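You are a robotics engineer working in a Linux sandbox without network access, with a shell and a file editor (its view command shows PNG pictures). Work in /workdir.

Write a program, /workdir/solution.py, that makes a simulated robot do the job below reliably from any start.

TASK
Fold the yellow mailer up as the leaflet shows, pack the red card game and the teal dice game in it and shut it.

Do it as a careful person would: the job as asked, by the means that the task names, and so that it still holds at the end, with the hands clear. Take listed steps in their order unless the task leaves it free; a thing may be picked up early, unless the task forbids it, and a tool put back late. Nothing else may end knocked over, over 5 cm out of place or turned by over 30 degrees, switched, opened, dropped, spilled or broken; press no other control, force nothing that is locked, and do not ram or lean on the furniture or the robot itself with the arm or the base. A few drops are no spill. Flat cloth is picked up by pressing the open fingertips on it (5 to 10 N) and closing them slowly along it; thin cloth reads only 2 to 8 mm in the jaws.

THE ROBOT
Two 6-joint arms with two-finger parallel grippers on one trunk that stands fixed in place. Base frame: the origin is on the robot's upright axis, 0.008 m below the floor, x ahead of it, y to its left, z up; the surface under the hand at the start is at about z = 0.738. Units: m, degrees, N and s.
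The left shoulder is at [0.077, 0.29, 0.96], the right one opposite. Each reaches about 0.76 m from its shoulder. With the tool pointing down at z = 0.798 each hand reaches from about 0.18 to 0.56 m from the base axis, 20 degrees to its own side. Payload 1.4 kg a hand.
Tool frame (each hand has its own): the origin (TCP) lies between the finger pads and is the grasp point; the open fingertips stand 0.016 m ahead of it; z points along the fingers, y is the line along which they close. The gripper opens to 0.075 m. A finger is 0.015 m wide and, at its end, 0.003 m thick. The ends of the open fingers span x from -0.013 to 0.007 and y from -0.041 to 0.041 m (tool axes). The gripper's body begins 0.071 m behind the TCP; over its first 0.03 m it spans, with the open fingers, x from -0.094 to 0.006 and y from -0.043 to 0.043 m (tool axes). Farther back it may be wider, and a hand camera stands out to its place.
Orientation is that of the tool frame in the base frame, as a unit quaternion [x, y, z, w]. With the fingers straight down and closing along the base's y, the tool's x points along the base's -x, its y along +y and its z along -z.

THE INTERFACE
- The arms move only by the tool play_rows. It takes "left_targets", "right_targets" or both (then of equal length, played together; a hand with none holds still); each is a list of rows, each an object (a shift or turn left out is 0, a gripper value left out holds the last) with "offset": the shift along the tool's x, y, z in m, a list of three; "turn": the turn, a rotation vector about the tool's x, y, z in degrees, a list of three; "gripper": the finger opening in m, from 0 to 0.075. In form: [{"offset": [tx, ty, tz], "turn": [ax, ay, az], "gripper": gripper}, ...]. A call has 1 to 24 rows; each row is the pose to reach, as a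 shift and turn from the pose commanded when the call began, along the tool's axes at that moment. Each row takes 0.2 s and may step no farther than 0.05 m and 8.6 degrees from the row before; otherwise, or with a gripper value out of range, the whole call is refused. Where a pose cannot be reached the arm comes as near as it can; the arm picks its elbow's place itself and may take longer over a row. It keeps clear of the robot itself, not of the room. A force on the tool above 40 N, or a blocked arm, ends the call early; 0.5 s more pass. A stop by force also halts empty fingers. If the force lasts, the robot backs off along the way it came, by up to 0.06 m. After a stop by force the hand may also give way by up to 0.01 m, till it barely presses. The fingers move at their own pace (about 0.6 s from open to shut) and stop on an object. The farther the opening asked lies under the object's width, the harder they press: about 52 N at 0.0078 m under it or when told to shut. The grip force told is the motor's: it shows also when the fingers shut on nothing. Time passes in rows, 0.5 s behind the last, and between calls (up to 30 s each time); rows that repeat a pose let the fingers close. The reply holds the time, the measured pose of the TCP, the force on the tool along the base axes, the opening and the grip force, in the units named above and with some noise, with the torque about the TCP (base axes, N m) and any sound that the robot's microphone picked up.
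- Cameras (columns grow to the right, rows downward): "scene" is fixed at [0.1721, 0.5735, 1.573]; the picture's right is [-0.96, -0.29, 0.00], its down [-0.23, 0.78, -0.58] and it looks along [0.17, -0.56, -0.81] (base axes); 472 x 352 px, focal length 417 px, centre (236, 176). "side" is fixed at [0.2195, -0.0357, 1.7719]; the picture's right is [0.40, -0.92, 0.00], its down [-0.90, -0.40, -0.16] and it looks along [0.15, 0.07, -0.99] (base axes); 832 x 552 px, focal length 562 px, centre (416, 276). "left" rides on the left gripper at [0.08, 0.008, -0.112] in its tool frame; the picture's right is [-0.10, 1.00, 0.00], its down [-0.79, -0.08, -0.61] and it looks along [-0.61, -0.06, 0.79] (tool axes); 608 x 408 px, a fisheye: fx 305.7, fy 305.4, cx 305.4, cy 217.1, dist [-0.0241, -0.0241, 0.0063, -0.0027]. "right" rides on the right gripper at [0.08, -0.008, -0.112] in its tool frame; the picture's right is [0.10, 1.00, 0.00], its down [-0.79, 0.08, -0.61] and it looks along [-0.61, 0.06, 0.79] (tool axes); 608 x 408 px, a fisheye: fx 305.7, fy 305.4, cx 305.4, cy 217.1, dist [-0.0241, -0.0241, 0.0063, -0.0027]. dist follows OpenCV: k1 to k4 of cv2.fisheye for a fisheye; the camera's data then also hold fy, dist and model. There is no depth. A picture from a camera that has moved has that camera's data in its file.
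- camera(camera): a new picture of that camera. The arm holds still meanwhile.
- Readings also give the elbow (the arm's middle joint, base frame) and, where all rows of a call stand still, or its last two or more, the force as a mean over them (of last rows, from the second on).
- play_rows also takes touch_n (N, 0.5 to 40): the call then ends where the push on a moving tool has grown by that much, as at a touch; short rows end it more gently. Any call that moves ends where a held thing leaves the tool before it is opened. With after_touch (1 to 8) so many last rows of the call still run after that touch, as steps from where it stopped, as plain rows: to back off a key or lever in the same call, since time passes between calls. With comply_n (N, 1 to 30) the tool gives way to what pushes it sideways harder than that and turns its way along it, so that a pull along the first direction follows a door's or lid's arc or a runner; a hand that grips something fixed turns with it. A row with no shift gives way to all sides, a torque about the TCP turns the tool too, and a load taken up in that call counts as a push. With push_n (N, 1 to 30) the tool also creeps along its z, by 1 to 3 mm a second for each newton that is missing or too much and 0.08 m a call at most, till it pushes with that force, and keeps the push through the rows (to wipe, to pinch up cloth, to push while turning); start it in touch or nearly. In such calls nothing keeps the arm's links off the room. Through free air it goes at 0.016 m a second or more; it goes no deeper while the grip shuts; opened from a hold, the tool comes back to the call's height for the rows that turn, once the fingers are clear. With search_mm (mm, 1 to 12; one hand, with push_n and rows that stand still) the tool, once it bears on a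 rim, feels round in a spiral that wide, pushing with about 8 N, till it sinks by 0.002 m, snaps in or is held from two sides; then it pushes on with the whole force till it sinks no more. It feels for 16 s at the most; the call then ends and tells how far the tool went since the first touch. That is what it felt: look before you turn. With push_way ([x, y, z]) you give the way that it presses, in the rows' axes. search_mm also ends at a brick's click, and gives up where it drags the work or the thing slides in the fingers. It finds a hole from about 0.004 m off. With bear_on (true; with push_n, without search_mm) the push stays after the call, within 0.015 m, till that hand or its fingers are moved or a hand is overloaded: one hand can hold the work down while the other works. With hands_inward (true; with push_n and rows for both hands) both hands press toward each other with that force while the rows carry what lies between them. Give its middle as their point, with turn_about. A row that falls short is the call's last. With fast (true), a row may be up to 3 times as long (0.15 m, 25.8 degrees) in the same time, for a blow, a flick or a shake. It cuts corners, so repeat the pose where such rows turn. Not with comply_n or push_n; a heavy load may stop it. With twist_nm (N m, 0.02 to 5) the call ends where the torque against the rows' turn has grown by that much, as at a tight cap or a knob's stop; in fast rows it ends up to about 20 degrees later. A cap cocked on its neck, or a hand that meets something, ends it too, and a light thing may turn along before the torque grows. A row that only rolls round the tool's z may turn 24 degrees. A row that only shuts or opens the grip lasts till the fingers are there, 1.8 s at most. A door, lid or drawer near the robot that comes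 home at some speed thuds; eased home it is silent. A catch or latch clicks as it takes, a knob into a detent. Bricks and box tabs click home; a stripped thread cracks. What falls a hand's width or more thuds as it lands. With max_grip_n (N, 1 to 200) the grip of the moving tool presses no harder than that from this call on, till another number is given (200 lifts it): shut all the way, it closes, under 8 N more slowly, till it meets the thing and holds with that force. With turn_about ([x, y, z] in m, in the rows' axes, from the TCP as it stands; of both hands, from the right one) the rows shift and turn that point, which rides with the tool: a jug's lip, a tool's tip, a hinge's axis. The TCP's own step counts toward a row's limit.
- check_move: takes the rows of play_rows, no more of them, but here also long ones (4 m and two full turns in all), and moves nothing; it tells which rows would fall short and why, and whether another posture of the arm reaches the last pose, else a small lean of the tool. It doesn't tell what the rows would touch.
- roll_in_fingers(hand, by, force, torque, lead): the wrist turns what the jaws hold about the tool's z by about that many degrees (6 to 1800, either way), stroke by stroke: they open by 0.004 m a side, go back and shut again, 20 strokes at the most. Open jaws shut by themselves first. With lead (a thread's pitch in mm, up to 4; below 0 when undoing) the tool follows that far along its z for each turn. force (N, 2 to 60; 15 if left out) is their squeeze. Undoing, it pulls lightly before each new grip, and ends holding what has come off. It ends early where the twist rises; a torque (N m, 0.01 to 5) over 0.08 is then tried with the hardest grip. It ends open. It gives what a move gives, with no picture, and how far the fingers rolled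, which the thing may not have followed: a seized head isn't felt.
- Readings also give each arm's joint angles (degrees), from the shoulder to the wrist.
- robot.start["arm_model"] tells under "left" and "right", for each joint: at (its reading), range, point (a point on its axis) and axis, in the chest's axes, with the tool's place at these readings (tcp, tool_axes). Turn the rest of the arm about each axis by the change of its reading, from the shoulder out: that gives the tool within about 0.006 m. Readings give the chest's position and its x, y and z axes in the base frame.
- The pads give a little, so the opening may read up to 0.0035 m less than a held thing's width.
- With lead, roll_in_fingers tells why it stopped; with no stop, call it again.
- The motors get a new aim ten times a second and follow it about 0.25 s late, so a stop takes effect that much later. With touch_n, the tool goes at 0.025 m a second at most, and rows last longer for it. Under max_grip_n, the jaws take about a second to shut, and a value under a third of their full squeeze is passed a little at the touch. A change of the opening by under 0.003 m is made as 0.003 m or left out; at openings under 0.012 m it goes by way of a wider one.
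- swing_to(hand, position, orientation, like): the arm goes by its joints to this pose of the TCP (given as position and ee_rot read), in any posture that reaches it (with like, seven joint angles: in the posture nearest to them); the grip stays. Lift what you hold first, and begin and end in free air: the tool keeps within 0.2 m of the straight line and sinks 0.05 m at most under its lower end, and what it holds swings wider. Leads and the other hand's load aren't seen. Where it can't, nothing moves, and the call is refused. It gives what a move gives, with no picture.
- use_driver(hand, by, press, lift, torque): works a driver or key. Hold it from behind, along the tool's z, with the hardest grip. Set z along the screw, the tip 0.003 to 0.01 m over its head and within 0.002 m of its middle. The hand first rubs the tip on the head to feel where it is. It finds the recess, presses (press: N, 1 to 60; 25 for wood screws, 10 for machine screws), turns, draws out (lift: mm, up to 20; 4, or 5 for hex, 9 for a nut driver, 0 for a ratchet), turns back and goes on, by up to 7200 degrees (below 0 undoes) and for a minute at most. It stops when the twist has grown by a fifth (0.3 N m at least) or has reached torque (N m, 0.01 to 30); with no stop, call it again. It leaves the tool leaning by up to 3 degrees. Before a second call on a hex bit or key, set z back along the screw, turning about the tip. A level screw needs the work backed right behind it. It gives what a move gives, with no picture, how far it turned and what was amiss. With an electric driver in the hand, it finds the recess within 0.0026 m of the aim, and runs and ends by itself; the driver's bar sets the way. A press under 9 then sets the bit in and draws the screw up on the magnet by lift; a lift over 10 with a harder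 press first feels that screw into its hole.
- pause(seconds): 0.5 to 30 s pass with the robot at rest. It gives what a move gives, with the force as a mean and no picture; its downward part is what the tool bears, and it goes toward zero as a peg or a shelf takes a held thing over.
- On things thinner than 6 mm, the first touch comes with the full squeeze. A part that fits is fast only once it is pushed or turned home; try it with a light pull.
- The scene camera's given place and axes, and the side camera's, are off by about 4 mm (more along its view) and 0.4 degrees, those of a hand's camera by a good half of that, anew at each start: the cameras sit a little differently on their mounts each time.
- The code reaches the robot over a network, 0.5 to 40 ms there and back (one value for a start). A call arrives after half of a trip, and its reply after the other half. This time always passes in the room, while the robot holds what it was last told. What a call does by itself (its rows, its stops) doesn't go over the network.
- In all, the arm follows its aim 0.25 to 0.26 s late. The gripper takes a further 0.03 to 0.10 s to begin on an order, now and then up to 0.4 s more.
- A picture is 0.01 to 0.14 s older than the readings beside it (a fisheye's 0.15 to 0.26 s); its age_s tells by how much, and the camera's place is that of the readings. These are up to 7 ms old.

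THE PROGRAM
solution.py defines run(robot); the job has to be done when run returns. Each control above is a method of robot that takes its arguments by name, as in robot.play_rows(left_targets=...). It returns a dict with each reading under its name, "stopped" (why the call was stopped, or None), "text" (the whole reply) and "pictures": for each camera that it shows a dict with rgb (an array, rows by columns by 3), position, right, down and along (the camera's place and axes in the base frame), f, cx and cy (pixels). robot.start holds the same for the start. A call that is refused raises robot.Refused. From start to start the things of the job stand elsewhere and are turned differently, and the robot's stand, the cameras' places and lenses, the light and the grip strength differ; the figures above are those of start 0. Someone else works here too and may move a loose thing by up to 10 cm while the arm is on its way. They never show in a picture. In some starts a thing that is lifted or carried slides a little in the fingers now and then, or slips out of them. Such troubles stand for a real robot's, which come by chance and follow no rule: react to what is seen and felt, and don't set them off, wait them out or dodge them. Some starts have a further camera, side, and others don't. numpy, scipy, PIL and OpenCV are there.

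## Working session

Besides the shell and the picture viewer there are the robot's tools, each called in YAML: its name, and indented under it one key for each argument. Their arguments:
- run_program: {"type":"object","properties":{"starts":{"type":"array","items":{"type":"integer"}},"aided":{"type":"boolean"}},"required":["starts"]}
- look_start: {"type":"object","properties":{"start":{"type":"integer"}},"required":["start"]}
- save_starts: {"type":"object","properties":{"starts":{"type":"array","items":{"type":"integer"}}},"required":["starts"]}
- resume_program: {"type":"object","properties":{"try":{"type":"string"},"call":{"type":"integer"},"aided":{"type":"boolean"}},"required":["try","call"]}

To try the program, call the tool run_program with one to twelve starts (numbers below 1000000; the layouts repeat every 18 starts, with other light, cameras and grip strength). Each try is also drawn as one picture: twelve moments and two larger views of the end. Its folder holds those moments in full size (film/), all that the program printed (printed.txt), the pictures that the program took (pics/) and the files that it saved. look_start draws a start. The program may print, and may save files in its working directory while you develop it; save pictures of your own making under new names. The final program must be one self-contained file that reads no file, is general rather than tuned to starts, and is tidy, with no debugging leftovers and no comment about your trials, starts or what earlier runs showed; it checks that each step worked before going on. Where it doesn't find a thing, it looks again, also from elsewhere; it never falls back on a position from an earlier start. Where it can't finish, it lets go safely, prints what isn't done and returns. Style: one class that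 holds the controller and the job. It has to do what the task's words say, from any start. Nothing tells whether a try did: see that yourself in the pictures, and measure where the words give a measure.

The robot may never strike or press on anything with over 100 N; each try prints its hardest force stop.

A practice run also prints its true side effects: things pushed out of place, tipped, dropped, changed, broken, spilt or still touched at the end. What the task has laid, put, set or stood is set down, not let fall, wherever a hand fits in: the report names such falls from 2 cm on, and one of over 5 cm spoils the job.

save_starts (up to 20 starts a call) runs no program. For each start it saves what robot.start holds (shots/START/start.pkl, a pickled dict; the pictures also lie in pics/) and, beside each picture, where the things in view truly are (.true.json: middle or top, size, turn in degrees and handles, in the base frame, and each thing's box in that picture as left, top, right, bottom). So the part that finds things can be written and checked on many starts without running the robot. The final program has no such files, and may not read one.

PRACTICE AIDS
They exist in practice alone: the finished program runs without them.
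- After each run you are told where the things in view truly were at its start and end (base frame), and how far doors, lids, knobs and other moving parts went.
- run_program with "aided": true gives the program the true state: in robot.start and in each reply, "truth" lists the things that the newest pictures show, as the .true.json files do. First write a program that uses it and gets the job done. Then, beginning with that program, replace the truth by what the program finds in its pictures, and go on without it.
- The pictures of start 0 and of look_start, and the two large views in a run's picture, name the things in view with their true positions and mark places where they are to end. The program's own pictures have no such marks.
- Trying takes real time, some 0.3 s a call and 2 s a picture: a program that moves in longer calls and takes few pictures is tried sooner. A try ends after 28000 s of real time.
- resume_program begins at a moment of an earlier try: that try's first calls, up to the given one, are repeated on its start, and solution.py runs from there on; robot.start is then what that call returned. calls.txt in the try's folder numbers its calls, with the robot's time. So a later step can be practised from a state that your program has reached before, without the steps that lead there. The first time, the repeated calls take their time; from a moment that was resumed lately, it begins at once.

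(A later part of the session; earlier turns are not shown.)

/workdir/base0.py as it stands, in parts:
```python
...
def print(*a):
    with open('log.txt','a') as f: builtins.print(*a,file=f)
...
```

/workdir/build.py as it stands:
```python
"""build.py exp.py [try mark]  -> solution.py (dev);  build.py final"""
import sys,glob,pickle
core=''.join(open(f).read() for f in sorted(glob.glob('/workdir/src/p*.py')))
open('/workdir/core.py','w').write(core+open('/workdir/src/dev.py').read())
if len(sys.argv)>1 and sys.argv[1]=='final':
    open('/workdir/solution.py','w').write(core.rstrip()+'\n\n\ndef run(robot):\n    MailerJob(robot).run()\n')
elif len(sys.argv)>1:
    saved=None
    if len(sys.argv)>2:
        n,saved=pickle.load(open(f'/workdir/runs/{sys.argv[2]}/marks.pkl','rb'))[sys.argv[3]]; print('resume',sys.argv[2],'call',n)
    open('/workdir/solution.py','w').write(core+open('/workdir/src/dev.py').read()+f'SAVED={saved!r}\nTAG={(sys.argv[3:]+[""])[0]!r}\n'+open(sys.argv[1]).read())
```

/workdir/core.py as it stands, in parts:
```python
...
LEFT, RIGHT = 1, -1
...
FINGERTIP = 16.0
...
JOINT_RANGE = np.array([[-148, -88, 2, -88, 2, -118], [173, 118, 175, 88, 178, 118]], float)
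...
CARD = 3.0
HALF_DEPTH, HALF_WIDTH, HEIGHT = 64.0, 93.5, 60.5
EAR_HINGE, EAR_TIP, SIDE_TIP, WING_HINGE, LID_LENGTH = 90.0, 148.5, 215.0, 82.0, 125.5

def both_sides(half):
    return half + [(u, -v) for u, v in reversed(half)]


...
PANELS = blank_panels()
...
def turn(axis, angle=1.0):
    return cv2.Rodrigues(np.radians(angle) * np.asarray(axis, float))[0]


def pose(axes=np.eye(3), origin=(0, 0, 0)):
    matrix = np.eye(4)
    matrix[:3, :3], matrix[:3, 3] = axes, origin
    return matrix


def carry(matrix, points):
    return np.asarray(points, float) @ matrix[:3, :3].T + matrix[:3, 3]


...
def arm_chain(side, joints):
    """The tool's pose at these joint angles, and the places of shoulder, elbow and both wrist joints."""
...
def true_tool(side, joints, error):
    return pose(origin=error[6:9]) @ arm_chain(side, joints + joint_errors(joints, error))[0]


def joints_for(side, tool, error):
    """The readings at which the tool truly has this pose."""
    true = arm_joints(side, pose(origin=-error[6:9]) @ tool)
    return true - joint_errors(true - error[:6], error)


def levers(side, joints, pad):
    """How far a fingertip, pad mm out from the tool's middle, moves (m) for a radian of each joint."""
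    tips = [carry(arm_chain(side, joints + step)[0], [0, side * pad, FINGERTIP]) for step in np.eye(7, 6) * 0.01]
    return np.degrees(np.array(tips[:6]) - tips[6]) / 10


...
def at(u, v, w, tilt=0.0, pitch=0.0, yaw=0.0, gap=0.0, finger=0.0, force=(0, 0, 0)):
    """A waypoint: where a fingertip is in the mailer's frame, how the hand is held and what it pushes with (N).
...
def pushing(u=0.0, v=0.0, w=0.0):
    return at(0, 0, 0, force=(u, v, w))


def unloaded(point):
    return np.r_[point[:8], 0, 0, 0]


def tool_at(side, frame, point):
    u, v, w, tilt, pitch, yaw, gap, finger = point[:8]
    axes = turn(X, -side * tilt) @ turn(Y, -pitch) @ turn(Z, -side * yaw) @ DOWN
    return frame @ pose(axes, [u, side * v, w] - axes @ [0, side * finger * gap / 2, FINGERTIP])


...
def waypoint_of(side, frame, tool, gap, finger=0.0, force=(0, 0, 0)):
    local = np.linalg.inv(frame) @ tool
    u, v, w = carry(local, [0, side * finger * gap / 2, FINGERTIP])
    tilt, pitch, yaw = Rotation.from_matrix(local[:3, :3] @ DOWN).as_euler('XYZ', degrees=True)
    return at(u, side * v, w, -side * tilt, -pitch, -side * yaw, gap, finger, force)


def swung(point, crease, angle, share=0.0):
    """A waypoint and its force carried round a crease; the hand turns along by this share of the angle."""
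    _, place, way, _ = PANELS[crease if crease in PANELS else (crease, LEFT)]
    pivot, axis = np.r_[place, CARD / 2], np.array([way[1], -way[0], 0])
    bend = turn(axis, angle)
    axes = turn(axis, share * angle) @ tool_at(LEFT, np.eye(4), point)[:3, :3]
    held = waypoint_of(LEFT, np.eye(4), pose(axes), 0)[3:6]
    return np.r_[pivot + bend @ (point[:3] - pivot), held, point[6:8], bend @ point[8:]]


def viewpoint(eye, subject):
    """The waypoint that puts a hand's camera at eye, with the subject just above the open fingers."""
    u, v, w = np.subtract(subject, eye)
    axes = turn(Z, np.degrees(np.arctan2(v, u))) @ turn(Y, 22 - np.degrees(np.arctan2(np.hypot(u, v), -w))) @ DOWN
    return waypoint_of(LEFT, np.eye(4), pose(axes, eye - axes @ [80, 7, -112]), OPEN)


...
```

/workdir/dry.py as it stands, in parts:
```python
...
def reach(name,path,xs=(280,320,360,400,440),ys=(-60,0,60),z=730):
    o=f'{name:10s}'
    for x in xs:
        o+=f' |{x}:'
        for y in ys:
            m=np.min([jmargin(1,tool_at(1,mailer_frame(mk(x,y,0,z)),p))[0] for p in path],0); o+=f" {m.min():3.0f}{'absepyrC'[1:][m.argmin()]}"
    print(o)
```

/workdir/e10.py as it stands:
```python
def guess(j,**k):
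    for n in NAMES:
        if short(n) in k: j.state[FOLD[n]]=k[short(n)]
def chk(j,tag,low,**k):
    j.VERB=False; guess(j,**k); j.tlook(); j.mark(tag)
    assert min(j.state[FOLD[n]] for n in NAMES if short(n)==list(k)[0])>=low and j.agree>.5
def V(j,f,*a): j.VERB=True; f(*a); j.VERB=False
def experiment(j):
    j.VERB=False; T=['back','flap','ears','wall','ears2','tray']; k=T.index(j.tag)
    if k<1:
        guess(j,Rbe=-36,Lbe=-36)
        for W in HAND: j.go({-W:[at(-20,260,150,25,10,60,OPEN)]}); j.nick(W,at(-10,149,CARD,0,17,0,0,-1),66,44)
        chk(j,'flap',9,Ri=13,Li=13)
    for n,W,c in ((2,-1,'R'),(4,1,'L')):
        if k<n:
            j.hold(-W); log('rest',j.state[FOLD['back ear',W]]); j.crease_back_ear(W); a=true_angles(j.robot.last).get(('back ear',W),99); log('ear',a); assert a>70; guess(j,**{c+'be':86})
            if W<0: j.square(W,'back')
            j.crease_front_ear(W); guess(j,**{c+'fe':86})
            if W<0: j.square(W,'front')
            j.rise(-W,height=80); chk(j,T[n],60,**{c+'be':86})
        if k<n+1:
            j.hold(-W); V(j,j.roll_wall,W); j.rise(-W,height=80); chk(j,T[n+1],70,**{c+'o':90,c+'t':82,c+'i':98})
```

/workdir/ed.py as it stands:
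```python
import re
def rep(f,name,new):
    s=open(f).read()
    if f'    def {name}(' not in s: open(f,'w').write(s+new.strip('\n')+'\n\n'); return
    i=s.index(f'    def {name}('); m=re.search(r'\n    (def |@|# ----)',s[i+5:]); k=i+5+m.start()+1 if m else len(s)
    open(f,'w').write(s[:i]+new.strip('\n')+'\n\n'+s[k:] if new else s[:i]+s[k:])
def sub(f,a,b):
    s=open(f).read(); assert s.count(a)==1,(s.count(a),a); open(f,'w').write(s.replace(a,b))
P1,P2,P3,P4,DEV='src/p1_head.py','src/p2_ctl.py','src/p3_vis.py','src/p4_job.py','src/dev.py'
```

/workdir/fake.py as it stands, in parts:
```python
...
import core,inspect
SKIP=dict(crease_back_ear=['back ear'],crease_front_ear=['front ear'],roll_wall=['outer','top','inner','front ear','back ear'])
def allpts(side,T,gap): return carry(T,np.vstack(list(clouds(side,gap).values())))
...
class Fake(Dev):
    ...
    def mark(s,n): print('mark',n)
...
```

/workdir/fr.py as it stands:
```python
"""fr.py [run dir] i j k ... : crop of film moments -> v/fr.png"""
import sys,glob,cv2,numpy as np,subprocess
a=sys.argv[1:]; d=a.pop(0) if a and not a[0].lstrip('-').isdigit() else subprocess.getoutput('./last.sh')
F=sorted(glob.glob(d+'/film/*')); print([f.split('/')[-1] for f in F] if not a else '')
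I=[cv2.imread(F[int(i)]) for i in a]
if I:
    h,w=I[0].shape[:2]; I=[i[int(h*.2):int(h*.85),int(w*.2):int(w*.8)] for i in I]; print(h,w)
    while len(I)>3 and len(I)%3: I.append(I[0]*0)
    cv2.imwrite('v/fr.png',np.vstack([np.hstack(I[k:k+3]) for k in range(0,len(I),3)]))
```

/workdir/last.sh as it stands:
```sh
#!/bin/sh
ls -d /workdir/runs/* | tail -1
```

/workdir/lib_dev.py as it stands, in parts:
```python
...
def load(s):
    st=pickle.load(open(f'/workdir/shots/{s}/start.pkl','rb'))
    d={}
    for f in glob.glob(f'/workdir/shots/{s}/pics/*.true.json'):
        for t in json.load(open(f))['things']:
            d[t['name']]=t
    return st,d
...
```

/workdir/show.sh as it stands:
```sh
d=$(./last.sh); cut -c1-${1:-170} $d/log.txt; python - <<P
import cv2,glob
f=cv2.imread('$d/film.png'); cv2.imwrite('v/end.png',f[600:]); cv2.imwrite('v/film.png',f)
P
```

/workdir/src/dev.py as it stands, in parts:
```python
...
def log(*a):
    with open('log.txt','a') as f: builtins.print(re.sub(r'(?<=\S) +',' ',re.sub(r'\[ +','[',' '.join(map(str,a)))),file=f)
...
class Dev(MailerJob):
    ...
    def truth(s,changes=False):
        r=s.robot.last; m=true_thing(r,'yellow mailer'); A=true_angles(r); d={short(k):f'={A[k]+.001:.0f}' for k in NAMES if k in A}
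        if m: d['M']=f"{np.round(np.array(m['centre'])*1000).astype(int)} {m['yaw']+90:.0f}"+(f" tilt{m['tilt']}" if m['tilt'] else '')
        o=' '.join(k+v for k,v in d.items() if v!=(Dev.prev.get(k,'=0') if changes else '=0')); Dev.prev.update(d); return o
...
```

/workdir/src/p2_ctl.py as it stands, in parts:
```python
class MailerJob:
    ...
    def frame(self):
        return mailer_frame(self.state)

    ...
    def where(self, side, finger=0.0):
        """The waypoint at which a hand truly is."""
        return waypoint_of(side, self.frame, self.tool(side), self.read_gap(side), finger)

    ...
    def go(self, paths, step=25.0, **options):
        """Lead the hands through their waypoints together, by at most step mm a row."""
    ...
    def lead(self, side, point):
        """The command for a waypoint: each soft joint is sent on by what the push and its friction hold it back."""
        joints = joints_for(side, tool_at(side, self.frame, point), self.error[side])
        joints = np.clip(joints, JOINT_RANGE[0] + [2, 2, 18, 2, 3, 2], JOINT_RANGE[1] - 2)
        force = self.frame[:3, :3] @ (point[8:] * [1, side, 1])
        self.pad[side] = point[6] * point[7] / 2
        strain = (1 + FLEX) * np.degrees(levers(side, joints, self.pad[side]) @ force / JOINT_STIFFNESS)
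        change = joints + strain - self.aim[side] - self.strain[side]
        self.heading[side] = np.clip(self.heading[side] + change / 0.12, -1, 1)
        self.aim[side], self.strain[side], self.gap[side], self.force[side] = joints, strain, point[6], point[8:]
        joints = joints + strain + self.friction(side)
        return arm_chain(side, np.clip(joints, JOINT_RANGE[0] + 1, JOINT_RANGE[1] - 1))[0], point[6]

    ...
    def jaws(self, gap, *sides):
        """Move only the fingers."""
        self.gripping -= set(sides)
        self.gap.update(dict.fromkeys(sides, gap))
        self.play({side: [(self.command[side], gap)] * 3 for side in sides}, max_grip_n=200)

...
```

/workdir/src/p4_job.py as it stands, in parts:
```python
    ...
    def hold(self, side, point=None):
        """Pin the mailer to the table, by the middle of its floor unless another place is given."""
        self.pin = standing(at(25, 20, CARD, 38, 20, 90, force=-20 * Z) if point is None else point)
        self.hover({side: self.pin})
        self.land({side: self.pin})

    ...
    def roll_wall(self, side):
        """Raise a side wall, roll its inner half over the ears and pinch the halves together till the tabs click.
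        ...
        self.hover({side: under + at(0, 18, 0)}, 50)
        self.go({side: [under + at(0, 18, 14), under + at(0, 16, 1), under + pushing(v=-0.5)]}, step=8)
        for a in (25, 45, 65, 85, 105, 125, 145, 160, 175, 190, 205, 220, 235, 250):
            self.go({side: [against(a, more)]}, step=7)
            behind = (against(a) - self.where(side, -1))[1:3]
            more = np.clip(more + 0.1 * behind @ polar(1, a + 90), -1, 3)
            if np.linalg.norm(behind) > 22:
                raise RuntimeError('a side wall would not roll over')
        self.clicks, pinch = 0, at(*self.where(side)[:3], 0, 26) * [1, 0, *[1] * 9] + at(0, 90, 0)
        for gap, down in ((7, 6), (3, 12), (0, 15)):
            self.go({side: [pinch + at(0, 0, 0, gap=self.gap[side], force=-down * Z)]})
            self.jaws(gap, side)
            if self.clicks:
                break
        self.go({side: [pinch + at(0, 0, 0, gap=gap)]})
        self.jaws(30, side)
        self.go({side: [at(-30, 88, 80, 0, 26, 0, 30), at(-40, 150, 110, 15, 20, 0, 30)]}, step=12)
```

```bash
cd /workdir && cat > t.py <<'E'
from ed import *
sub(P1,'''def levers(side, joints, pad):''','''def joints_in_range(side, joints, pad):
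    """The nearest joint angles within their ranges that leave the fingertip where it was."""
    low, high = JOINT_RANGE[0] + [2, 2, 18, 4, 3, 2], JOINT_RANGE[1] - [2, 2, 2, 4, 2, 2]
    tip = [0, side * pad, FINGERTIP]
    wanted = carry(arm_chain(side, joints)[0], tip)
    if np.any((joints < low) | (joints > high)):
        for _ in range(4):
            joints = np.clip(joints, low, high)
            missing = (wanted - carry(arm_chain(side, joints)[0], tip)) / 1000
            joints[:3] += np.degrees(np.linalg.lstsq(levers(side, joints, pad)[:3].T, missing, rcond=0.05)[0])
    return np.clip(joints, low, high)


def levers(side, joints, pad):''')
sub(P2,'''        joints = joints_for(side, tool_at(side, self.frame, point), self.error[side])
        joints = np.clip(joints, JOINT_RANGE[0] + [2, 2, 18, 2, 3, 2], JOINT_RANGE[1] - 2)
        force = self.frame[:3, :3] @ (point[8:] * [1, side, 1])
        self.pad[side] = point[6] * point[7] / 2
''','''        self.pad[side] = point[6] * point[7] / 2
        joints = joints_for(side, tool_at(side, self.frame, point), self.error[side])
        joints = joints_in_range(side, joints, self.pad[side])
        force = self.frame[:3, :3] @ (point[8:] * [1, side, 1])
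''')
s=open(P4).read(); i=s.index("        self.clicks, pinch = 0")
open(P4,'w').write(s[:i]+'''
    def seat_tabs(self, side):
        """Pinch the rolled wall flat, then ease the pinch and stroke down, so that the tabs drop into their slots."""
        self.clicks, pinch = 0, at(self.where(side)[0], 90, 14, 0, 26)
        self.go({side: [pinch + at(0, 0, 0, gap=self.gap[side], force=-2 * Z)]})
        for gap in (10, 9, 11, 12):
            self.jaws(5, side)
            self.jaws(gap, side)
            self.go({side: [pinch + at(0, 0, -6, gap=gap, force=(0, 2, -8))]}, step=6)
            self.go({side: [pinch + at(0, 0, 0, gap=gap)]})
            if self.clicks:
                break
        self.jaws(30, side)
        self.go({side: [at(-30, 88, 80, 0, 26, 0, 30), at(-40, 150, 110, 15, 20, 0, 30)]}, step=12)

''')
sub('e10.py',"j.hold(-W); V(j,j.roll_wall,W); j.rise","j.hold(-W); j.roll_wall(W); log(j.truth()); j.mark('rolled'+c); V(j,j.seat_tabs,W); log('clicks',j.clicks); j.rise")
E
python t.py; python build.py && python fake.py e10.py 053_start3 ears; python build.py e10.py 053_start3 ears
```

```text
call 264 right card 4 table row 9 ['roll_wall'] [ -4 204   3  54   0   0   0]
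mark rolledR
call 282 right card -0 Rbe row 1 ['seat_tabs'] [-4 90  8  0 26  0 10]
call 283 right card -0 Rbe row 0 ['seat_tabs'] [-4 90 14  0 26  0 10]
call 286 right card -0 Rbe row 1 ['seat_tabs'] [-4 90  8  0 26  0  9]
call 287 right card -0 Rbe row 0 ['seat_tabs'] [-4 90 14  0 26  0  9]
call 290 right card -0 Rbe row 1 ['seat_tabs'] [-4 90  8  0 26  0 11]
call 291 right card -0 Rbe row 0 ['seat_tabs'] [-4 90 14  0 26  0 11]
call 294 right card -0 Rbe row 1 ['seat_tabs'] [-4 90  8  0 26  0 12]
call 295 right card -0 Rbe row 0 ['seat_tabs'] [-4 90 14  0 26  0 12]
mark wall
call 304 hands 172 at 0/7 margin 3 e [ 87 170  81  46   0  -1   0]
call 305 hands 202 at 6/7 margin 3 e [ 81 108  -8  46  -3  -4   0]
call 306 left card 6 table row 1 ['crease_back_ear', 'stroke', 'bend'] [ 80 116  -8  46  -3  -4   0]
call 306 hands 197 at 0/4 margin 3 e [ 80 116  -8  46  -3  -4   0]
call 307 hands 209 at 4/5 margin 3 e [ 75 120  -7  46  -4  -4   0]
call 308 left card 6 table row 0 ['crease_back_ear', 'stroke'] [ 69 172  48  46  -4  -4   0]
call 308 hands 217 at 0/3 margin 3 e [ 69 172  48  46  -4  -4   0]
call 330 left card 7 front row 3 ['crease_front_ear', 'stroke', 'bend'] [-54  55  22  47   4  90  34]
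call 331 left card 6 front row 1 ['crease_front_ear', 'stroke', 'bend'] [-61  48  22  47   3  90  21]
call 332 left card 4 front row 0 ['crease_front_ear', 'stroke', 'bend'] [-63  46  22  47   3  90  17]
call 333 left card 7 front row 3 ['crease_front_ear', 'stroke', 'bend'] [-52 111  20  45   7  90  54]
mark ears2
call 342 left card 4 table row 9 ['roll_wall'] [ -4 204   3  54   0   0   0]
mark rolledL
call 360 left card -0 Lbe row 1 ['seat_tabs'] [-4 90  8  0 26  0 10]
call 361 left card -0 Lbe row 0 ['seat_tabs'] [-4 90 14  0 26  0 10]
call 364 left card -0 Lbe row 1 ['seat_tabs'] [-4 90  8  0 26  0  9]
call 365 left card -0 Lbe row 0 ['seat_tabs'] [-4 90 14  0 26  0  9]
call 368 left card -0 Lbe row 1 ['seat_tabs'] [-4 90  8  0 26  0 11]
call 369 left card -0 Lbe row 0 ['seat_tabs'] [-4 90 14  0 26  0 11]
call 372 left card -0 Lbe row 1 ['seat_tabs'] [-4 90  8  0 26  0 12]
call 373 left card -0 Lbe row 0 ['seat_tabs'] [-4 90 14  0 26  0 12]
mark tray
resume 053_start3 call 258
```

```bash
cd /workdir && cat > t.py <<'E'
from ed import *
s=open(P1).read(); i=s.index("def joints_in_range"); k=s.index("def levers")
open(P1,'w').write(s[:i]+'''def joints_in_range(side, tool, error, pad):
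    """Joint readings for this pose of the tool; where it is out of reach, only the fingertip keeps its place."""
    low, high = JOINT_RANGE[0] + [2, 2, 28, 4, 3, 2], JOINT_RANGE[1] - [2, 2, 2, 4, 2, 2]
    joints, tip = joints_for(side, tool, error), [0, side * pad, FINGERTIP]
    for _ in range(5 * np.any((joints < low) | (joints > high))):
        joints = np.clip(joints, low, high)
        free = (joints > low) & (joints < high) & (np.arange(6) < 4)
        missing = (carry(tool, tip) - carry(true_tool(side, joints, error), tip)) / 1000
        joints[free] += np.degrees(np.linalg.lstsq(levers(side, joints, pad)[free].T, missing, rcond=0.05)[0])
    return np.clip(joints, low, high)


'''+s[k:])
sub(P2,'''        joints = joints_for(side, tool_at(side, self.frame, point), self.error[side])
        joints = joints_in_range(side, joints, self.pad[side])
''','''        joints = joints_in_range(side, tool_at(side, self.frame, point), self.error[side], self.pad[side])
''')
sub('fake.py',"roll_wall=[","seat_tabs=['outer','top','inner','front ear','back ear'],roll_wall=[")
E
python t.py; python build.py && python fake.py e10.py 053_start3 ears | head -12; python build.py e10.py 053_start3 ears
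```

```text
call 264 right card 4 table row 9 ['roll_wall'] [ -4 204   3  54   0   0   0]
mark rolledR
mark wall
call 304 hands 172 at 0/7 margin 4 p [ 72 181 104  46  -1  -4   0]
call 305 hands 210 at 7/8 margin 4 p [121 107  12  47   5   5   0]
call 338 left card 7 front row 3 ['stroke', 'bend', 'crease_front_ear'] [-54  55  22  47   4  90  34]
call 339 left card 6 front row 1 ['stroke', 'bend', 'crease_front_ear'] [-61  48  22  47   3  90  21]
call 340 left card 4 front row 0 ['stroke', 'bend', 'crease_front_ear'] [-63  46  22  47   3  90  17]
call 341 left card 7 front row 3 ['stroke', 'bend', 'crease_front_ear'] [-52 111  20  45   7  90  54]
mark ears2
call 350 left card 4 table row 9 ['roll_wall'] [ -4 204   3  54   0   0   0]
mark rolledL
resume 053_start3 call 258
```

resume_program:
  try: "053_start3"
  call: 258
  aided: true

```text
start 3: the program ran to its end; ended at 412 s after 22 calls; force stops 1, the hardest at 40 N; side effects: mailer is still touched; mailer right side is still touched; mailer right inner is still touched; picture: runs/054_start3/film.png
truly, at the start (base frame, m): yellow mailer middle [0.369, -0.066, 0.733], turned -104.0 degrees; red card game middle [0.392, 0.307, 0.743], turned 127.0 degrees; yellow mailer inside top [0.372, -0.067, 0.735], turned -104.0 degrees; teal dice game middle [0.482, -0.372, 0.744], turned -94.0 degrees; yellow mailer left front ear middle [0.307, 0.071, 0.733], turned to -0.0 degrees (shut 90.0, open 0.0); yellow mailer right outer wall middle [0.339, -0.186, 0.733], turned to 0.0 degrees (shut 90.0, open 0.0); yellow mailer right wall top middle [0.332, -0.218, 0.733], turned to 0.0 degrees (shut 90.0, open 0.0); yellow mailer left outer wall middle [0.398, 0.053, 0.733], turned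 to 0.0 degrees (shut 90.0, open 0.0); yellow mailer right back ear middle [0.43, -0.203, 0.733], turned to 0.0 degrees (shut 90.0, open 0.0); yellow mailer left wall top middle [0.405, 0.085, 0.733], turned to 0.0 degrees (shut 90.0, open 0.0); yellow mailer right inner wall middle [0.324, -0.249, 0.733], turned to 0.0 degrees (shut 90.0, open 0.0); yellow mailer left inner wall middle [0.413, 0.117, 0.733], turned to 0.0 degrees (shut 90.0, open 0.0); yellow mailer right front ear middle [0.251, -0.159, 0.733], turned to -0.0 degrees (shut 90.0, open 0.0); yellow mailer front wall middle [0.278, -0.044, 0.733], turned to 0.0 degrees (shut 90.0, open 0.0); yellow mailer back wall middle [0.46, -0.088, 0.733], turned to -0.0 degrees (shut 90.0, open 0.0); yellow mailer left back ear middle [0.486, 0.027, 0.733], turned to 0.0 degrees (shut 90.0, open 0.0)
truly, at the end (base frame, m): yellow mailer middle [0.397, -0.033, 0.733], turned -101.0 degrees; red card game middle [0.392, 0.307, 0.743], turned 127.0 degrees; yellow mailer inside top [0.401, -0.034, 0.735], turned -101.0 degrees; teal dice game middle [0.482, -0.372, 0.744], turned -94.0 degrees; yellow mailer right outer wall middle [0.379, -0.125, 0.763], turned to 89.9 degrees (shut 90.0, open 0.0); yellow mailer right inner wall middle [0.38, -0.119, 0.765], turned to 107.7 degrees (shut 90.0, open 0.0); yellow mailer right front ear middle [0.344, -0.115, 0.763], turned to 89.6 degrees (shut 90.0, open 0.0); yellow mailer right wall top middle [0.38, -0.122, 0.793], turned to 72.5 degrees (shut 90.0, open 0.0); yellow mailer right back ear middle [0.416, -0.129, 0.763], turned to 89.6 degrees (shut 90.0, open 0.0); yellow mailer back wall middle [0.461, -0.046, 0.763], turned to 86.8 degrees (shut 90.0,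 open 0.0); yellow mailer left outer wall middle [0.42, 0.088, 0.734], turned to 0.6 degrees (shut 90.0, open 0.0); yellow mailer front wall middle [0.333, -0.021, 0.763], turned to 87.5 degrees (shut 90.0, open 0.0); yellow mailer left back ear middle [0.5, 0.062, 0.761], turned to -37.4 degrees (shut 90.0, open 0.0); yellow mailer lid middle [0.494, -0.052, 0.846], turned to -27.0 degrees (shut 90.0, open 0.0); yellow mailer left wall top middle [0.426, 0.12, 0.734], turned to -1.3 degrees (shut 90.0, open 0.0); yellow mailer left front ear middle [0.346, 0.096, 0.761], turned to -18.6 degrees (shut 90.0, open 0.0)
truly, parts that move: yellow mailer left front ear turns from 90 (shut) to 0 (open) degrees: -0 at the start, -18.7 to -0 on the way, -18.6 at the end; yellow mailer right outer wall turns from 90 (shut) to 0 (open) degrees: 0 at the start, 0 to 90.4 on the way, 89.9 at the end; yellow mailer right wall top turns from 90 (shut) to 0 (open) degrees: 0 at the start, -1 to 98.1 on the way, 72.5 at the end; yellow mailer left outer wall turns from 90 (shut) to 0 (open) degrees: 0 at the start, 0 to 0.6 on the way, 0.6 at the end; yellow mailer right back ear turns from 90 (shut) to 0 (open) degrees: 0 at the start, -37.5 to 166.1 on the way, 89.6 at the end; yellow mailer left wall top turns from 90 (shut) to 0 (open) degrees: 0 at the start, -1.4 to 0 on the way, -1.3 at the end; yellow mailer right inner wall turns from 90 (shut) to 0 (open) degrees: 0 at the start, 0 to 107.7 on the way, 107.7 at the end; yellow mailer left inner wall turns from 90 (shut) to 0 (open) degrees: 0 at the start, 0 to 14 on the way, 14 at the end
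```

```bash
cd /workdir && ./show.sh 190 | sed 's/ e\[[^]]*\]//'
```

```text
front=89 back=87 lid=-27 Lt=-1 Lfe=-19 Lbe=-37 Ro=89 Rt=98 Ri=62 Rfe=90 Rbe=90 M[396 -33 733] -11
== MARK rolledR 278
 279 r[-6 83 13] F[-0. 1.5 -0.3] g39 Ri=60
  STOP 280 row 1 (left hand): the force on the tool passed its limit a [1.1, 0.5, 2.3] [3.5, 1.5, -1.3]
EXC RuntimeError('a move ended early') ['experiment:1028', 'V:1013', 'seat_tabs:918', 'jaws:984', 'jaws:459', 'play:990', 'play:447']
END t 412.1 calls 280 front=88 back=87 lid=-27 Lo=1 Lt=-1 Lfe=-19 Lbe=-37 Ro=90 Rt=72 Ri=108 Rfe=90 Rbe=90 M[397 -33 733] -11
```

```bash
cd /workdir && tail -4 runs/054_start3/calls.txt | cut -c1-600; python - <<'E'
import pickle
T=pickle.load(open('runs/054_start3/trace.pkl','rb'))
for t in T:
    if t['h']==1: print(t['n'],t['force'],t['ft'])
E
```

```text
277 409.3 s play_rows
278 410.4 s play_rows
279 411.2 s play_rows
280 412.1 s play_rows
259 [0. 0. 0.] [-3.8, 3.8, 1.6]
260 [0. 0. 0.] [0.4, 0.5, 3.7]
261 [0. 0. 0.] [1.0, 0.3, 2.9]
262 [  0.   0. -20.] [0.7, 0.0, 26.2]
```

```bash
cd /workdir && cat > t.py <<'E'
from ed import *
sub(P4,"self.go({side: [pinch + at(0, 0, 0, gap=self.gap[side], force=-2 * Z)]})","self.go({side: [pinch + at(0, 0, 0, gap=self.gap[side])], -side: [unloaded(self.pin) + pushing(w=-5)]})")
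sub('e10.py',"k=T.index(j.tag)","k=T.index({'rolledR':'ears','rolledL':'ears2'}.get(j.tag,j.tag))")
sub('e10.py',"            j.hold(-W); j.roll_wall(W); log(j.truth()); j.mark('rolled'+c); V(","            if j.tag!='rolled'+c: j.hold(-W); j.roll_wall(W); log(j.truth()); j.mark('rolled'+c)\n            V(")
E
python t.py; python build.py e10.py 054_start3 rolledR
```

```text
resume 054_start3 call 278
```

resume_program:
  try: "054_start3"
  call: 278
  aided: true

```text
start 3: the program ran to its end; ended at 549 s after 89 calls; force stops 0; side effects: none; picture: runs/055_start3/film.png
truly, at the start (base frame, m): yellow mailer middle [0.369, -0.066, 0.733], turned -104.0 degrees; red card game middle [0.392, 0.307, 0.743], turned 127.0 degrees; yellow mailer inside top [0.372, -0.067, 0.735], turned -104.0 degrees; teal dice game middle [0.482, -0.372, 0.744], turned -94.0 degrees; yellow mailer left front ear middle [0.307, 0.071, 0.733], turned to -0.0 degrees (shut 90.0, open 0.0); yellow mailer right outer wall middle [0.339, -0.186, 0.733], turned to 0.0 degrees (shut 90.0, open 0.0); yellow mailer right wall top middle [0.332, -0.218, 0.733], turned to 0.0 degrees (shut 90.0, open 0.0); yellow mailer left outer wall middle [0.398, 0.053, 0.733], turned to 0.0 degrees (shut 90.0, open 0.0); yellow mailer right back ear middle [0.43, -0.203, 0.733], turned to 0.0 degrees (shut 90.0, open 0.0); yellow mailer left wall top middle [0.405, 0.085, 0.733], turned to 0.0 degrees (shut 90.0, open 0.0); yellow mailer right inner wall middle [0.324, -0.249, 0.733], turned to 0.0 degrees (shut 90.0, open 0.0); yellow mailer left inner wall middle [0.413, 0.117, 0.733], turned to 0.0 degrees (shut 90.0, open 0.0); yellow mailer right front ear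 middle [0.251, -0.159, 0.733], turned to -0.0 degrees (shut 90.0, open 0.0); yellow mailer front wall middle [0.278, -0.044, 0.733], turned to 0.0 degrees (shut 90.0, open 0.0); yellow mailer back wall middle [0.46, -0.088, 0.733], turned to -0.0 degrees (shut 90.0, open 0.0); yellow mailer left back ear middle [0.486, 0.027, 0.733], turned to 0.0 degrees (shut 90.0, open 0.0)
truly, at the end (base frame, m): yellow mailer middle [0.398, -0.032, 0.733], turned -101.0 degrees; red card game middle [0.392, 0.307, 0.743], turned 127.0 degrees; yellow mailer inside top [0.402, -0.033, 0.735], turned -101.0 degrees; teal dice game middle [0.482, -0.372, 0.744], turned -94.0 degrees; yellow mailer left wall top middle [0.415, 0.057, 0.793], turned to 81.5 degrees (shut 90.0, open 0.0); yellow mailer right wall top middle [0.382, -0.12, 0.793], turned to 81.5 degrees (shut 90.0, open 0.0); yellow mailer right lid wing middle [0.471, -0.151, 0.85], turned to 7.5 degrees (shut 90.0, open 0.0); yellow mailer left lid wing middle [0.512, 0.053, 0.849], turned to 0.1 degrees (shut 90.0, open 0.0); yellow mailer left outer wall middle [0.416, 0.06, 0.763], turned to 89.6 degrees (shut 90.0, open 0.0); yellow mailer left inner wall middle [0.414, 0.053, 0.764], turned to 97.8 degrees (shut 90.0, open 0.0); yellow mailer right outer wall middle [0.381, -0.124, 0.763], turned to 89.6 degrees (shut 90.0, open 0.0); yellow mailer right inner wall middle [0.382, -0.117, 0.764], turned to 97.7 degrees (shut 90.0, open 0.0); yellow mailer left back ear middle [0.45, 0.05, 0.762], turned to 89.6 degrees (shut 90.0, open 0.0); yellow mailer right back ear middle [0.417, -0.127, 0.762], turned to 89.6 degrees (shut 90.0, open 0.0); yellow mailer front wall middle [0.335, -0.02, 0.763], turned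 to 89.1 degrees (shut 90.0, open 0.0); yellow mailer lid middle [0.492, -0.049, 0.847], turned to -27.5 degrees (shut 90.0, open 0.0)
truly, parts that move: yellow mailer left front ear turns from 90 (shut) to 0 (open) degrees: -0 at the start, -18.7 to 170.4 on the way, 89.6 at the end; yellow mailer right outer wall turns from 90 (shut) to 0 (open) degrees: 0 at the start, 0 to 90.4 on the way, 89.6 at the end; yellow mailer right wall top turns from 90 (shut) to 0 (open) degrees: 0 at the start, 0 to 98.1 on the way, 81.5 at the end; yellow mailer left outer wall turns from 90 (shut) to 0 (open) degrees: 0 at the start, 0 to 90.4 on the way, 89.6 at the end; yellow mailer right back ear turns from 90 (shut) to 0 (open) degrees: 0 at the start, 0 to 90 on the way, 89.6 at the end; yellow mailer left wall top turns from 90 (shut) to 0 (open) degrees: 0 at the start, -1.4 to 98.2 on the way, 81.5 at the end; yellow mailer right inner wall turns from 90 (shut) to 0 (open) degrees: 0 at the start, 0 to 104.9 on the way, 97.7 at the end; yellow mailer left inner wall turns from 90 (shut) to 0 (open) degrees: 0 at the start, 0 to 106.1 on the way, 97.8 at the end
```

```bash
cd /workdir && ./show.sh 190 | sed 's/ e\[[^]]*\]//'
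```

```text
 279 r[-3 80 17] F[0.6 1.2 -0.4] g39 l[25 18 13] e[0 -2 5] F[1.1 -0.6 -7.2] g0.0 front=89 back=87 lid=-27 Lt=-1 Lfe=-19 Lbe=-37 Ro=89 Rt=98 Ri=55 Rfe=90 Rbe=90 M[396 -33 733] -11
 jaws 5 [8.6] front=88 Ro=90 Rt=75 Ri=105 M[398 -31 733] -11
 jaws 10 [10.1] Rt=78 Ri=102
  KEY 282 heard click, click
 282 r[-6 90 8] F[-0.1 2.3 -7.4] g10.1 back=88 Rt=82 Ri=99 M[396 -33 733] -11
 283 r[-7 88 9] F[-0.9 1. 3.8] g9.7 
 jaws 30 [29.9] Ri=98
 285 r[-40 150 110] F[0.2 -0.1 -0.2] g30 
clicks 2
look [397.1 -34.3 732.4 -11. 89.5 86.5 -25.8] d [0.2 0. 0.1] 0.86 378 front=88 Lt=-1 Li=14 Lfe=-19 Ro=90 Rt=82 Ri=98 Rfe=90 Rbe=90 Rw=7 M[397 -34 733] -11
== MARK wall 289
rest -36.0
ear 87.7
look [397.9 -34.5 732.4 -10.9 89.2 86.7 -25.7] d [0.8 -0.1 0.2] 0.85 344 Lt=-1 Li=14 Lfe=88 Lbe=88 Ro=90 Rt=82 Ri=98 Rfe=90 Rbe=90 Rw=8 M[398 -33 733] -11
== MARK ears2 336
front=89 back=88 Lo=89 Lt=98 Li=62 Lfe=90 Lbe=90 Ro=90 Rt=82 Ri=98 Rfe=90 Rbe=90 M[398 -33 733] -11
== MARK rolledL 356
 357 l[-6 81 19] F[0.4 1.4 -0.9] g41 r[25 18 9] e[0 -2 2] F[0.4 0. -5.7] g0.0 Li=57
 jaws 5 [8.6] front=88 Lo=90 Lt=74 Li=106
 jaws 10 [10.1] Lt=78 Li=101
  KEY 360 heard click, click
 360 l[-8 89 10] F[0.3 2.3 -8.6] g9.7 front=89 back=89 Lt=81 Li=99 M[398 -32 733] -11
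 361 l[-10 87 9] F[-0.7 0.8 2.5] g9.4 
 jaws 30 [29.5] Lt=82 Li=98
 363 l[-44 149 106] F[-0. 0.6 1.2] g30 
clicks 2
look [398.9 -34.5 732.4 -11.4 89.9 87.8 -26.6] d [1. -0. -0.6] 0.82 335 Lo=90 Lt=82 Li=98 Lfe=90 Lbe=90 Ro=90 Rt=82 Ri=98 Rfe=90 Rbe=90 Rw=8 M[398 -32 733] -11
== MARK tray 367
END t 549.1 calls 367 Lo=90 Lt=82 Li=98 Lfe=90 Lbe=90 Ro=90 Rt=82 Ri=98 Rfe=90 Rbe=90 Rw=8 M[398 -32 733] -11
```

```bash
cd /workdir
python fr.py 9 10 11; python - <<'E'
import cv2,glob
F=sorted(glob.glob('/workdir/runs/055_start3/pics/*.png'))[-2:]
cv2.imwrite('/workdir/v/m.png',cv2.hconcat([cv2.imread(f) for f in F]))
E
```

```text
400 640
```

View /workdir/v/m.png

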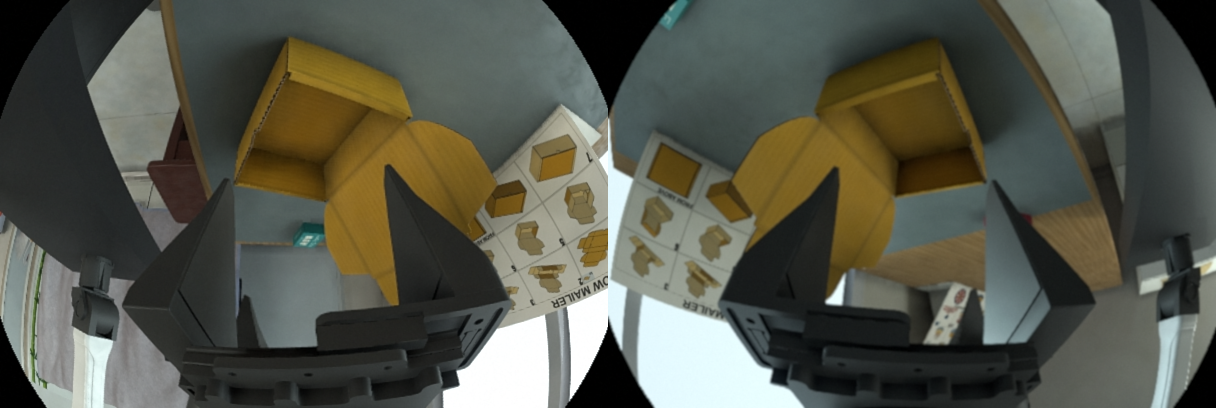

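```bash
cd /workdir
cat > t.py <<'E'
from ed import *
s=open(P1).read(); i=s.index("def swung"); k=s.index("def viewpoint")
open(P1,'w').write(s[:i]+'''def turned(point, pivot, axis, angle, share=1.0):
    """A waypoint and its force carried round an axis; the hand turns along by this share of the angle."""
    bend = turn(axis, angle)
    axes = turn(axis, share * angle) @ tool_at(LEFT, np.eye(4), point)[:3, :3]
    held = waypoint_of(LEFT, np.eye(4), pose(axes), 0)[3:6]
    return np.r_[pivot + bend @ (point[:3] - pivot), held, point[6:8], bend @ point[8:]]


def swung(point, crease, angle, share=0.0):
    """A waypoint carried round a crease of the flat blank."""
    _, place, way, _ = PANELS[crease if crease in PANELS else (crease, LEFT)]
    return turned(point, np.r_[place, CARD / 2], [way[1], -way[0], 0], angle, share)


def withdrawn(point, distance, gap=None):
    """The waypoint drawn back along the fingers, without its force."""
    back = unloaded(point) - at(*distance * tool_at(LEFT, np.eye(4), point)[:3, 2])
    return back if gap is None else np.r_[back[:6], gap, back[7:]]


'''+s[k:])
sub(P1,'''

def both_sides(half):''','''# A point and the axis of each crease of the lid, when that stands upright on the finished tray.
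LID_CREASE = np.array([HALF_DEPTH, 0, HEIGHT]), -Y
WING_CREASE = np.array([HALF_DEPTH, WING_HINGE, 0]), Z
TUCK_CREASE = np.array([HALF_DEPTH, 0, HEIGHT + LID_LENGTH]), -Y


def both_sides(half):''')
E
python t.py; python build.py; cat > t.py <<'E'
from opt import *
L=lambda p,a:turned(p,*LID_CREASE,a)
xs=(340,370,400,430); ys=(-50,0,50)
for lid in(-28,-12):
  for lean in(55,65,75): reach(f'w1 {lid} {lean}',[withdrawn(L(turned(at(64,96,133,lean,0,90),*WING_CREASE,a),lid),d) for a,d in((0,55),(0,0),(40,0),(60,55),(80,0),(120,0))],xs,ys)
  for lean in(65,75,85): reach(f'w2 {lid} {lean}',[L(turned(at(67,120,139,lean,0,90,30,-1),*WING_CREASE,a,0),lid) for a in(20,90,170)],xs,ys)
for l0,l1 in((-28,-28),(-28,-45),(-12,-28)):
  for lean in(35,45,55,65): reach(f't {l0} {l1} {lean}',[withdrawn(L(turned(at(64,35,202,lean,0,90),*TUCK_CREASE,a),l0+(l1-l0)*a/130),d) for a,d in((0,55),(0,0),(40,0),(65,55),(90,0),(130,0))],xs,ys)
E
python t.py
```

```text
w1 -28 55  |340:   7p  -3p -13p |370:  -5p -16p -31p |400: -22e -25e -31e |430: -51e -55e -61e
w1 -28 65  |340:  18p   2p -12p |370:   9p  -7p -22p |400:  -6p -24p -33p |430: -27e -37e -48e
w1 -28 75  |340:  11y   2p -16p |370:  11y  -5p -25p |400:  12y -17p -39p |430:  -8p -26p -39e
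w2 -28 65  |340:  20y  14p  -1p |370:  20y   6p  -9p |400:  11p  -8p -27p |430: -16e -25e -36e
w2 -28 75  |340:  11y  11y  -5p |370:  11y  11y -12p |400:  11y   2p -31p |430:  11y -15p -31p
w2 -28 85  |340:   5y   3y -22p |370:   4y   3y -30p |400:   4y   3y -48p |430:   4y  -8p -47p
w1 -12 55  |340:  31p  25p  14p |370:  31p  20p   9p |400:  24p  14p   3p |430:  16p   6p  -6p
w1 -12 65  |340:  23y  23y  10p |370:  23y  22p   6p |400:  22y  16p   1p |430:  22y   9p  -8p
w1 -12 75  |340:  13y  13y  -1r |370:  13y  13y  -4p |400:  13y  13y  -9p |430:  13y   7p -18p
w2 -12 65  |340:  23y  22y  22p |370:  23y  22y  18p |400:  23y  22y  12p |430:  23y  21p   4p
w2 -12 75  |340:  14y  13y  11r |370:  14y  13y  10p |400:  14y  13y   5p |430:  13y  13y  -3p
w2 -12 85  |340:   7y   3y -19r |370:   6y   3y -17r |400:   6y   3y -23p |430:   5y   3y -34p
t -28 -28 35 |340: -77e -66e -58e |370: -104e -93e -85e |400: -131e -121e -113e |430: -159e -149e -142e
t -28 -28 45 |340: -46e -39e -38p |370: -74e -67e -64e |400: -102e -96e -93e |430: -130e -124e -121e
t -28 -28 55 |340: -22p -29p -35p |370: -41e -40e -42e |400: -70e -69e -71e |430: -99e -98e -100e
t -28 -28 65 |340: -18p -24p -30p |370: -13p -18p -28p |400: -34e -41e -50e |430: -65e -71e -79e
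t -28 -45 35 |340: -77e -66e -58e |370: -104e -93e -85e |400: -131e -121e -113e |430: -159e -149e -142e
t -28 -45 45 |340: -46e -39e -36e |370: -74e -67e -64e |400: -102e -96e -93e |430: -130e -124e -121e
t -28 -45 55 |340: -12e -20p -28p |370: -41e -40e -42e |400: -70e -69e -71e |430: -99e -98e -100e
t -28 -45 65 |340:  -0p  -4p -18p |370:  -4e -16p -28p |400: -34e -41e -50e |430: -65e -71e -79e
t -12 -28 35 |340: -23p -31p -39p |370: -19e -26p -33p |400: -44e -32e -26p |430: -70e -59e -51e
t -12 -28 45 |340: -23p -31p -38p |370: -19p -25p -31p |400: -15e -20p -25p |430: -42e -35e -33e
t -12 -28 55 |340: -22p -29p -35p |370: -17p -23p -28p |400: -12p -17p -22p |430: -12e -12p -16p
t -12 -28 65 |340: -18p -24p -30p |370: -13p -18p -23p |400:  -8p -13p -17p |430:  -3p  -7p -12p
```

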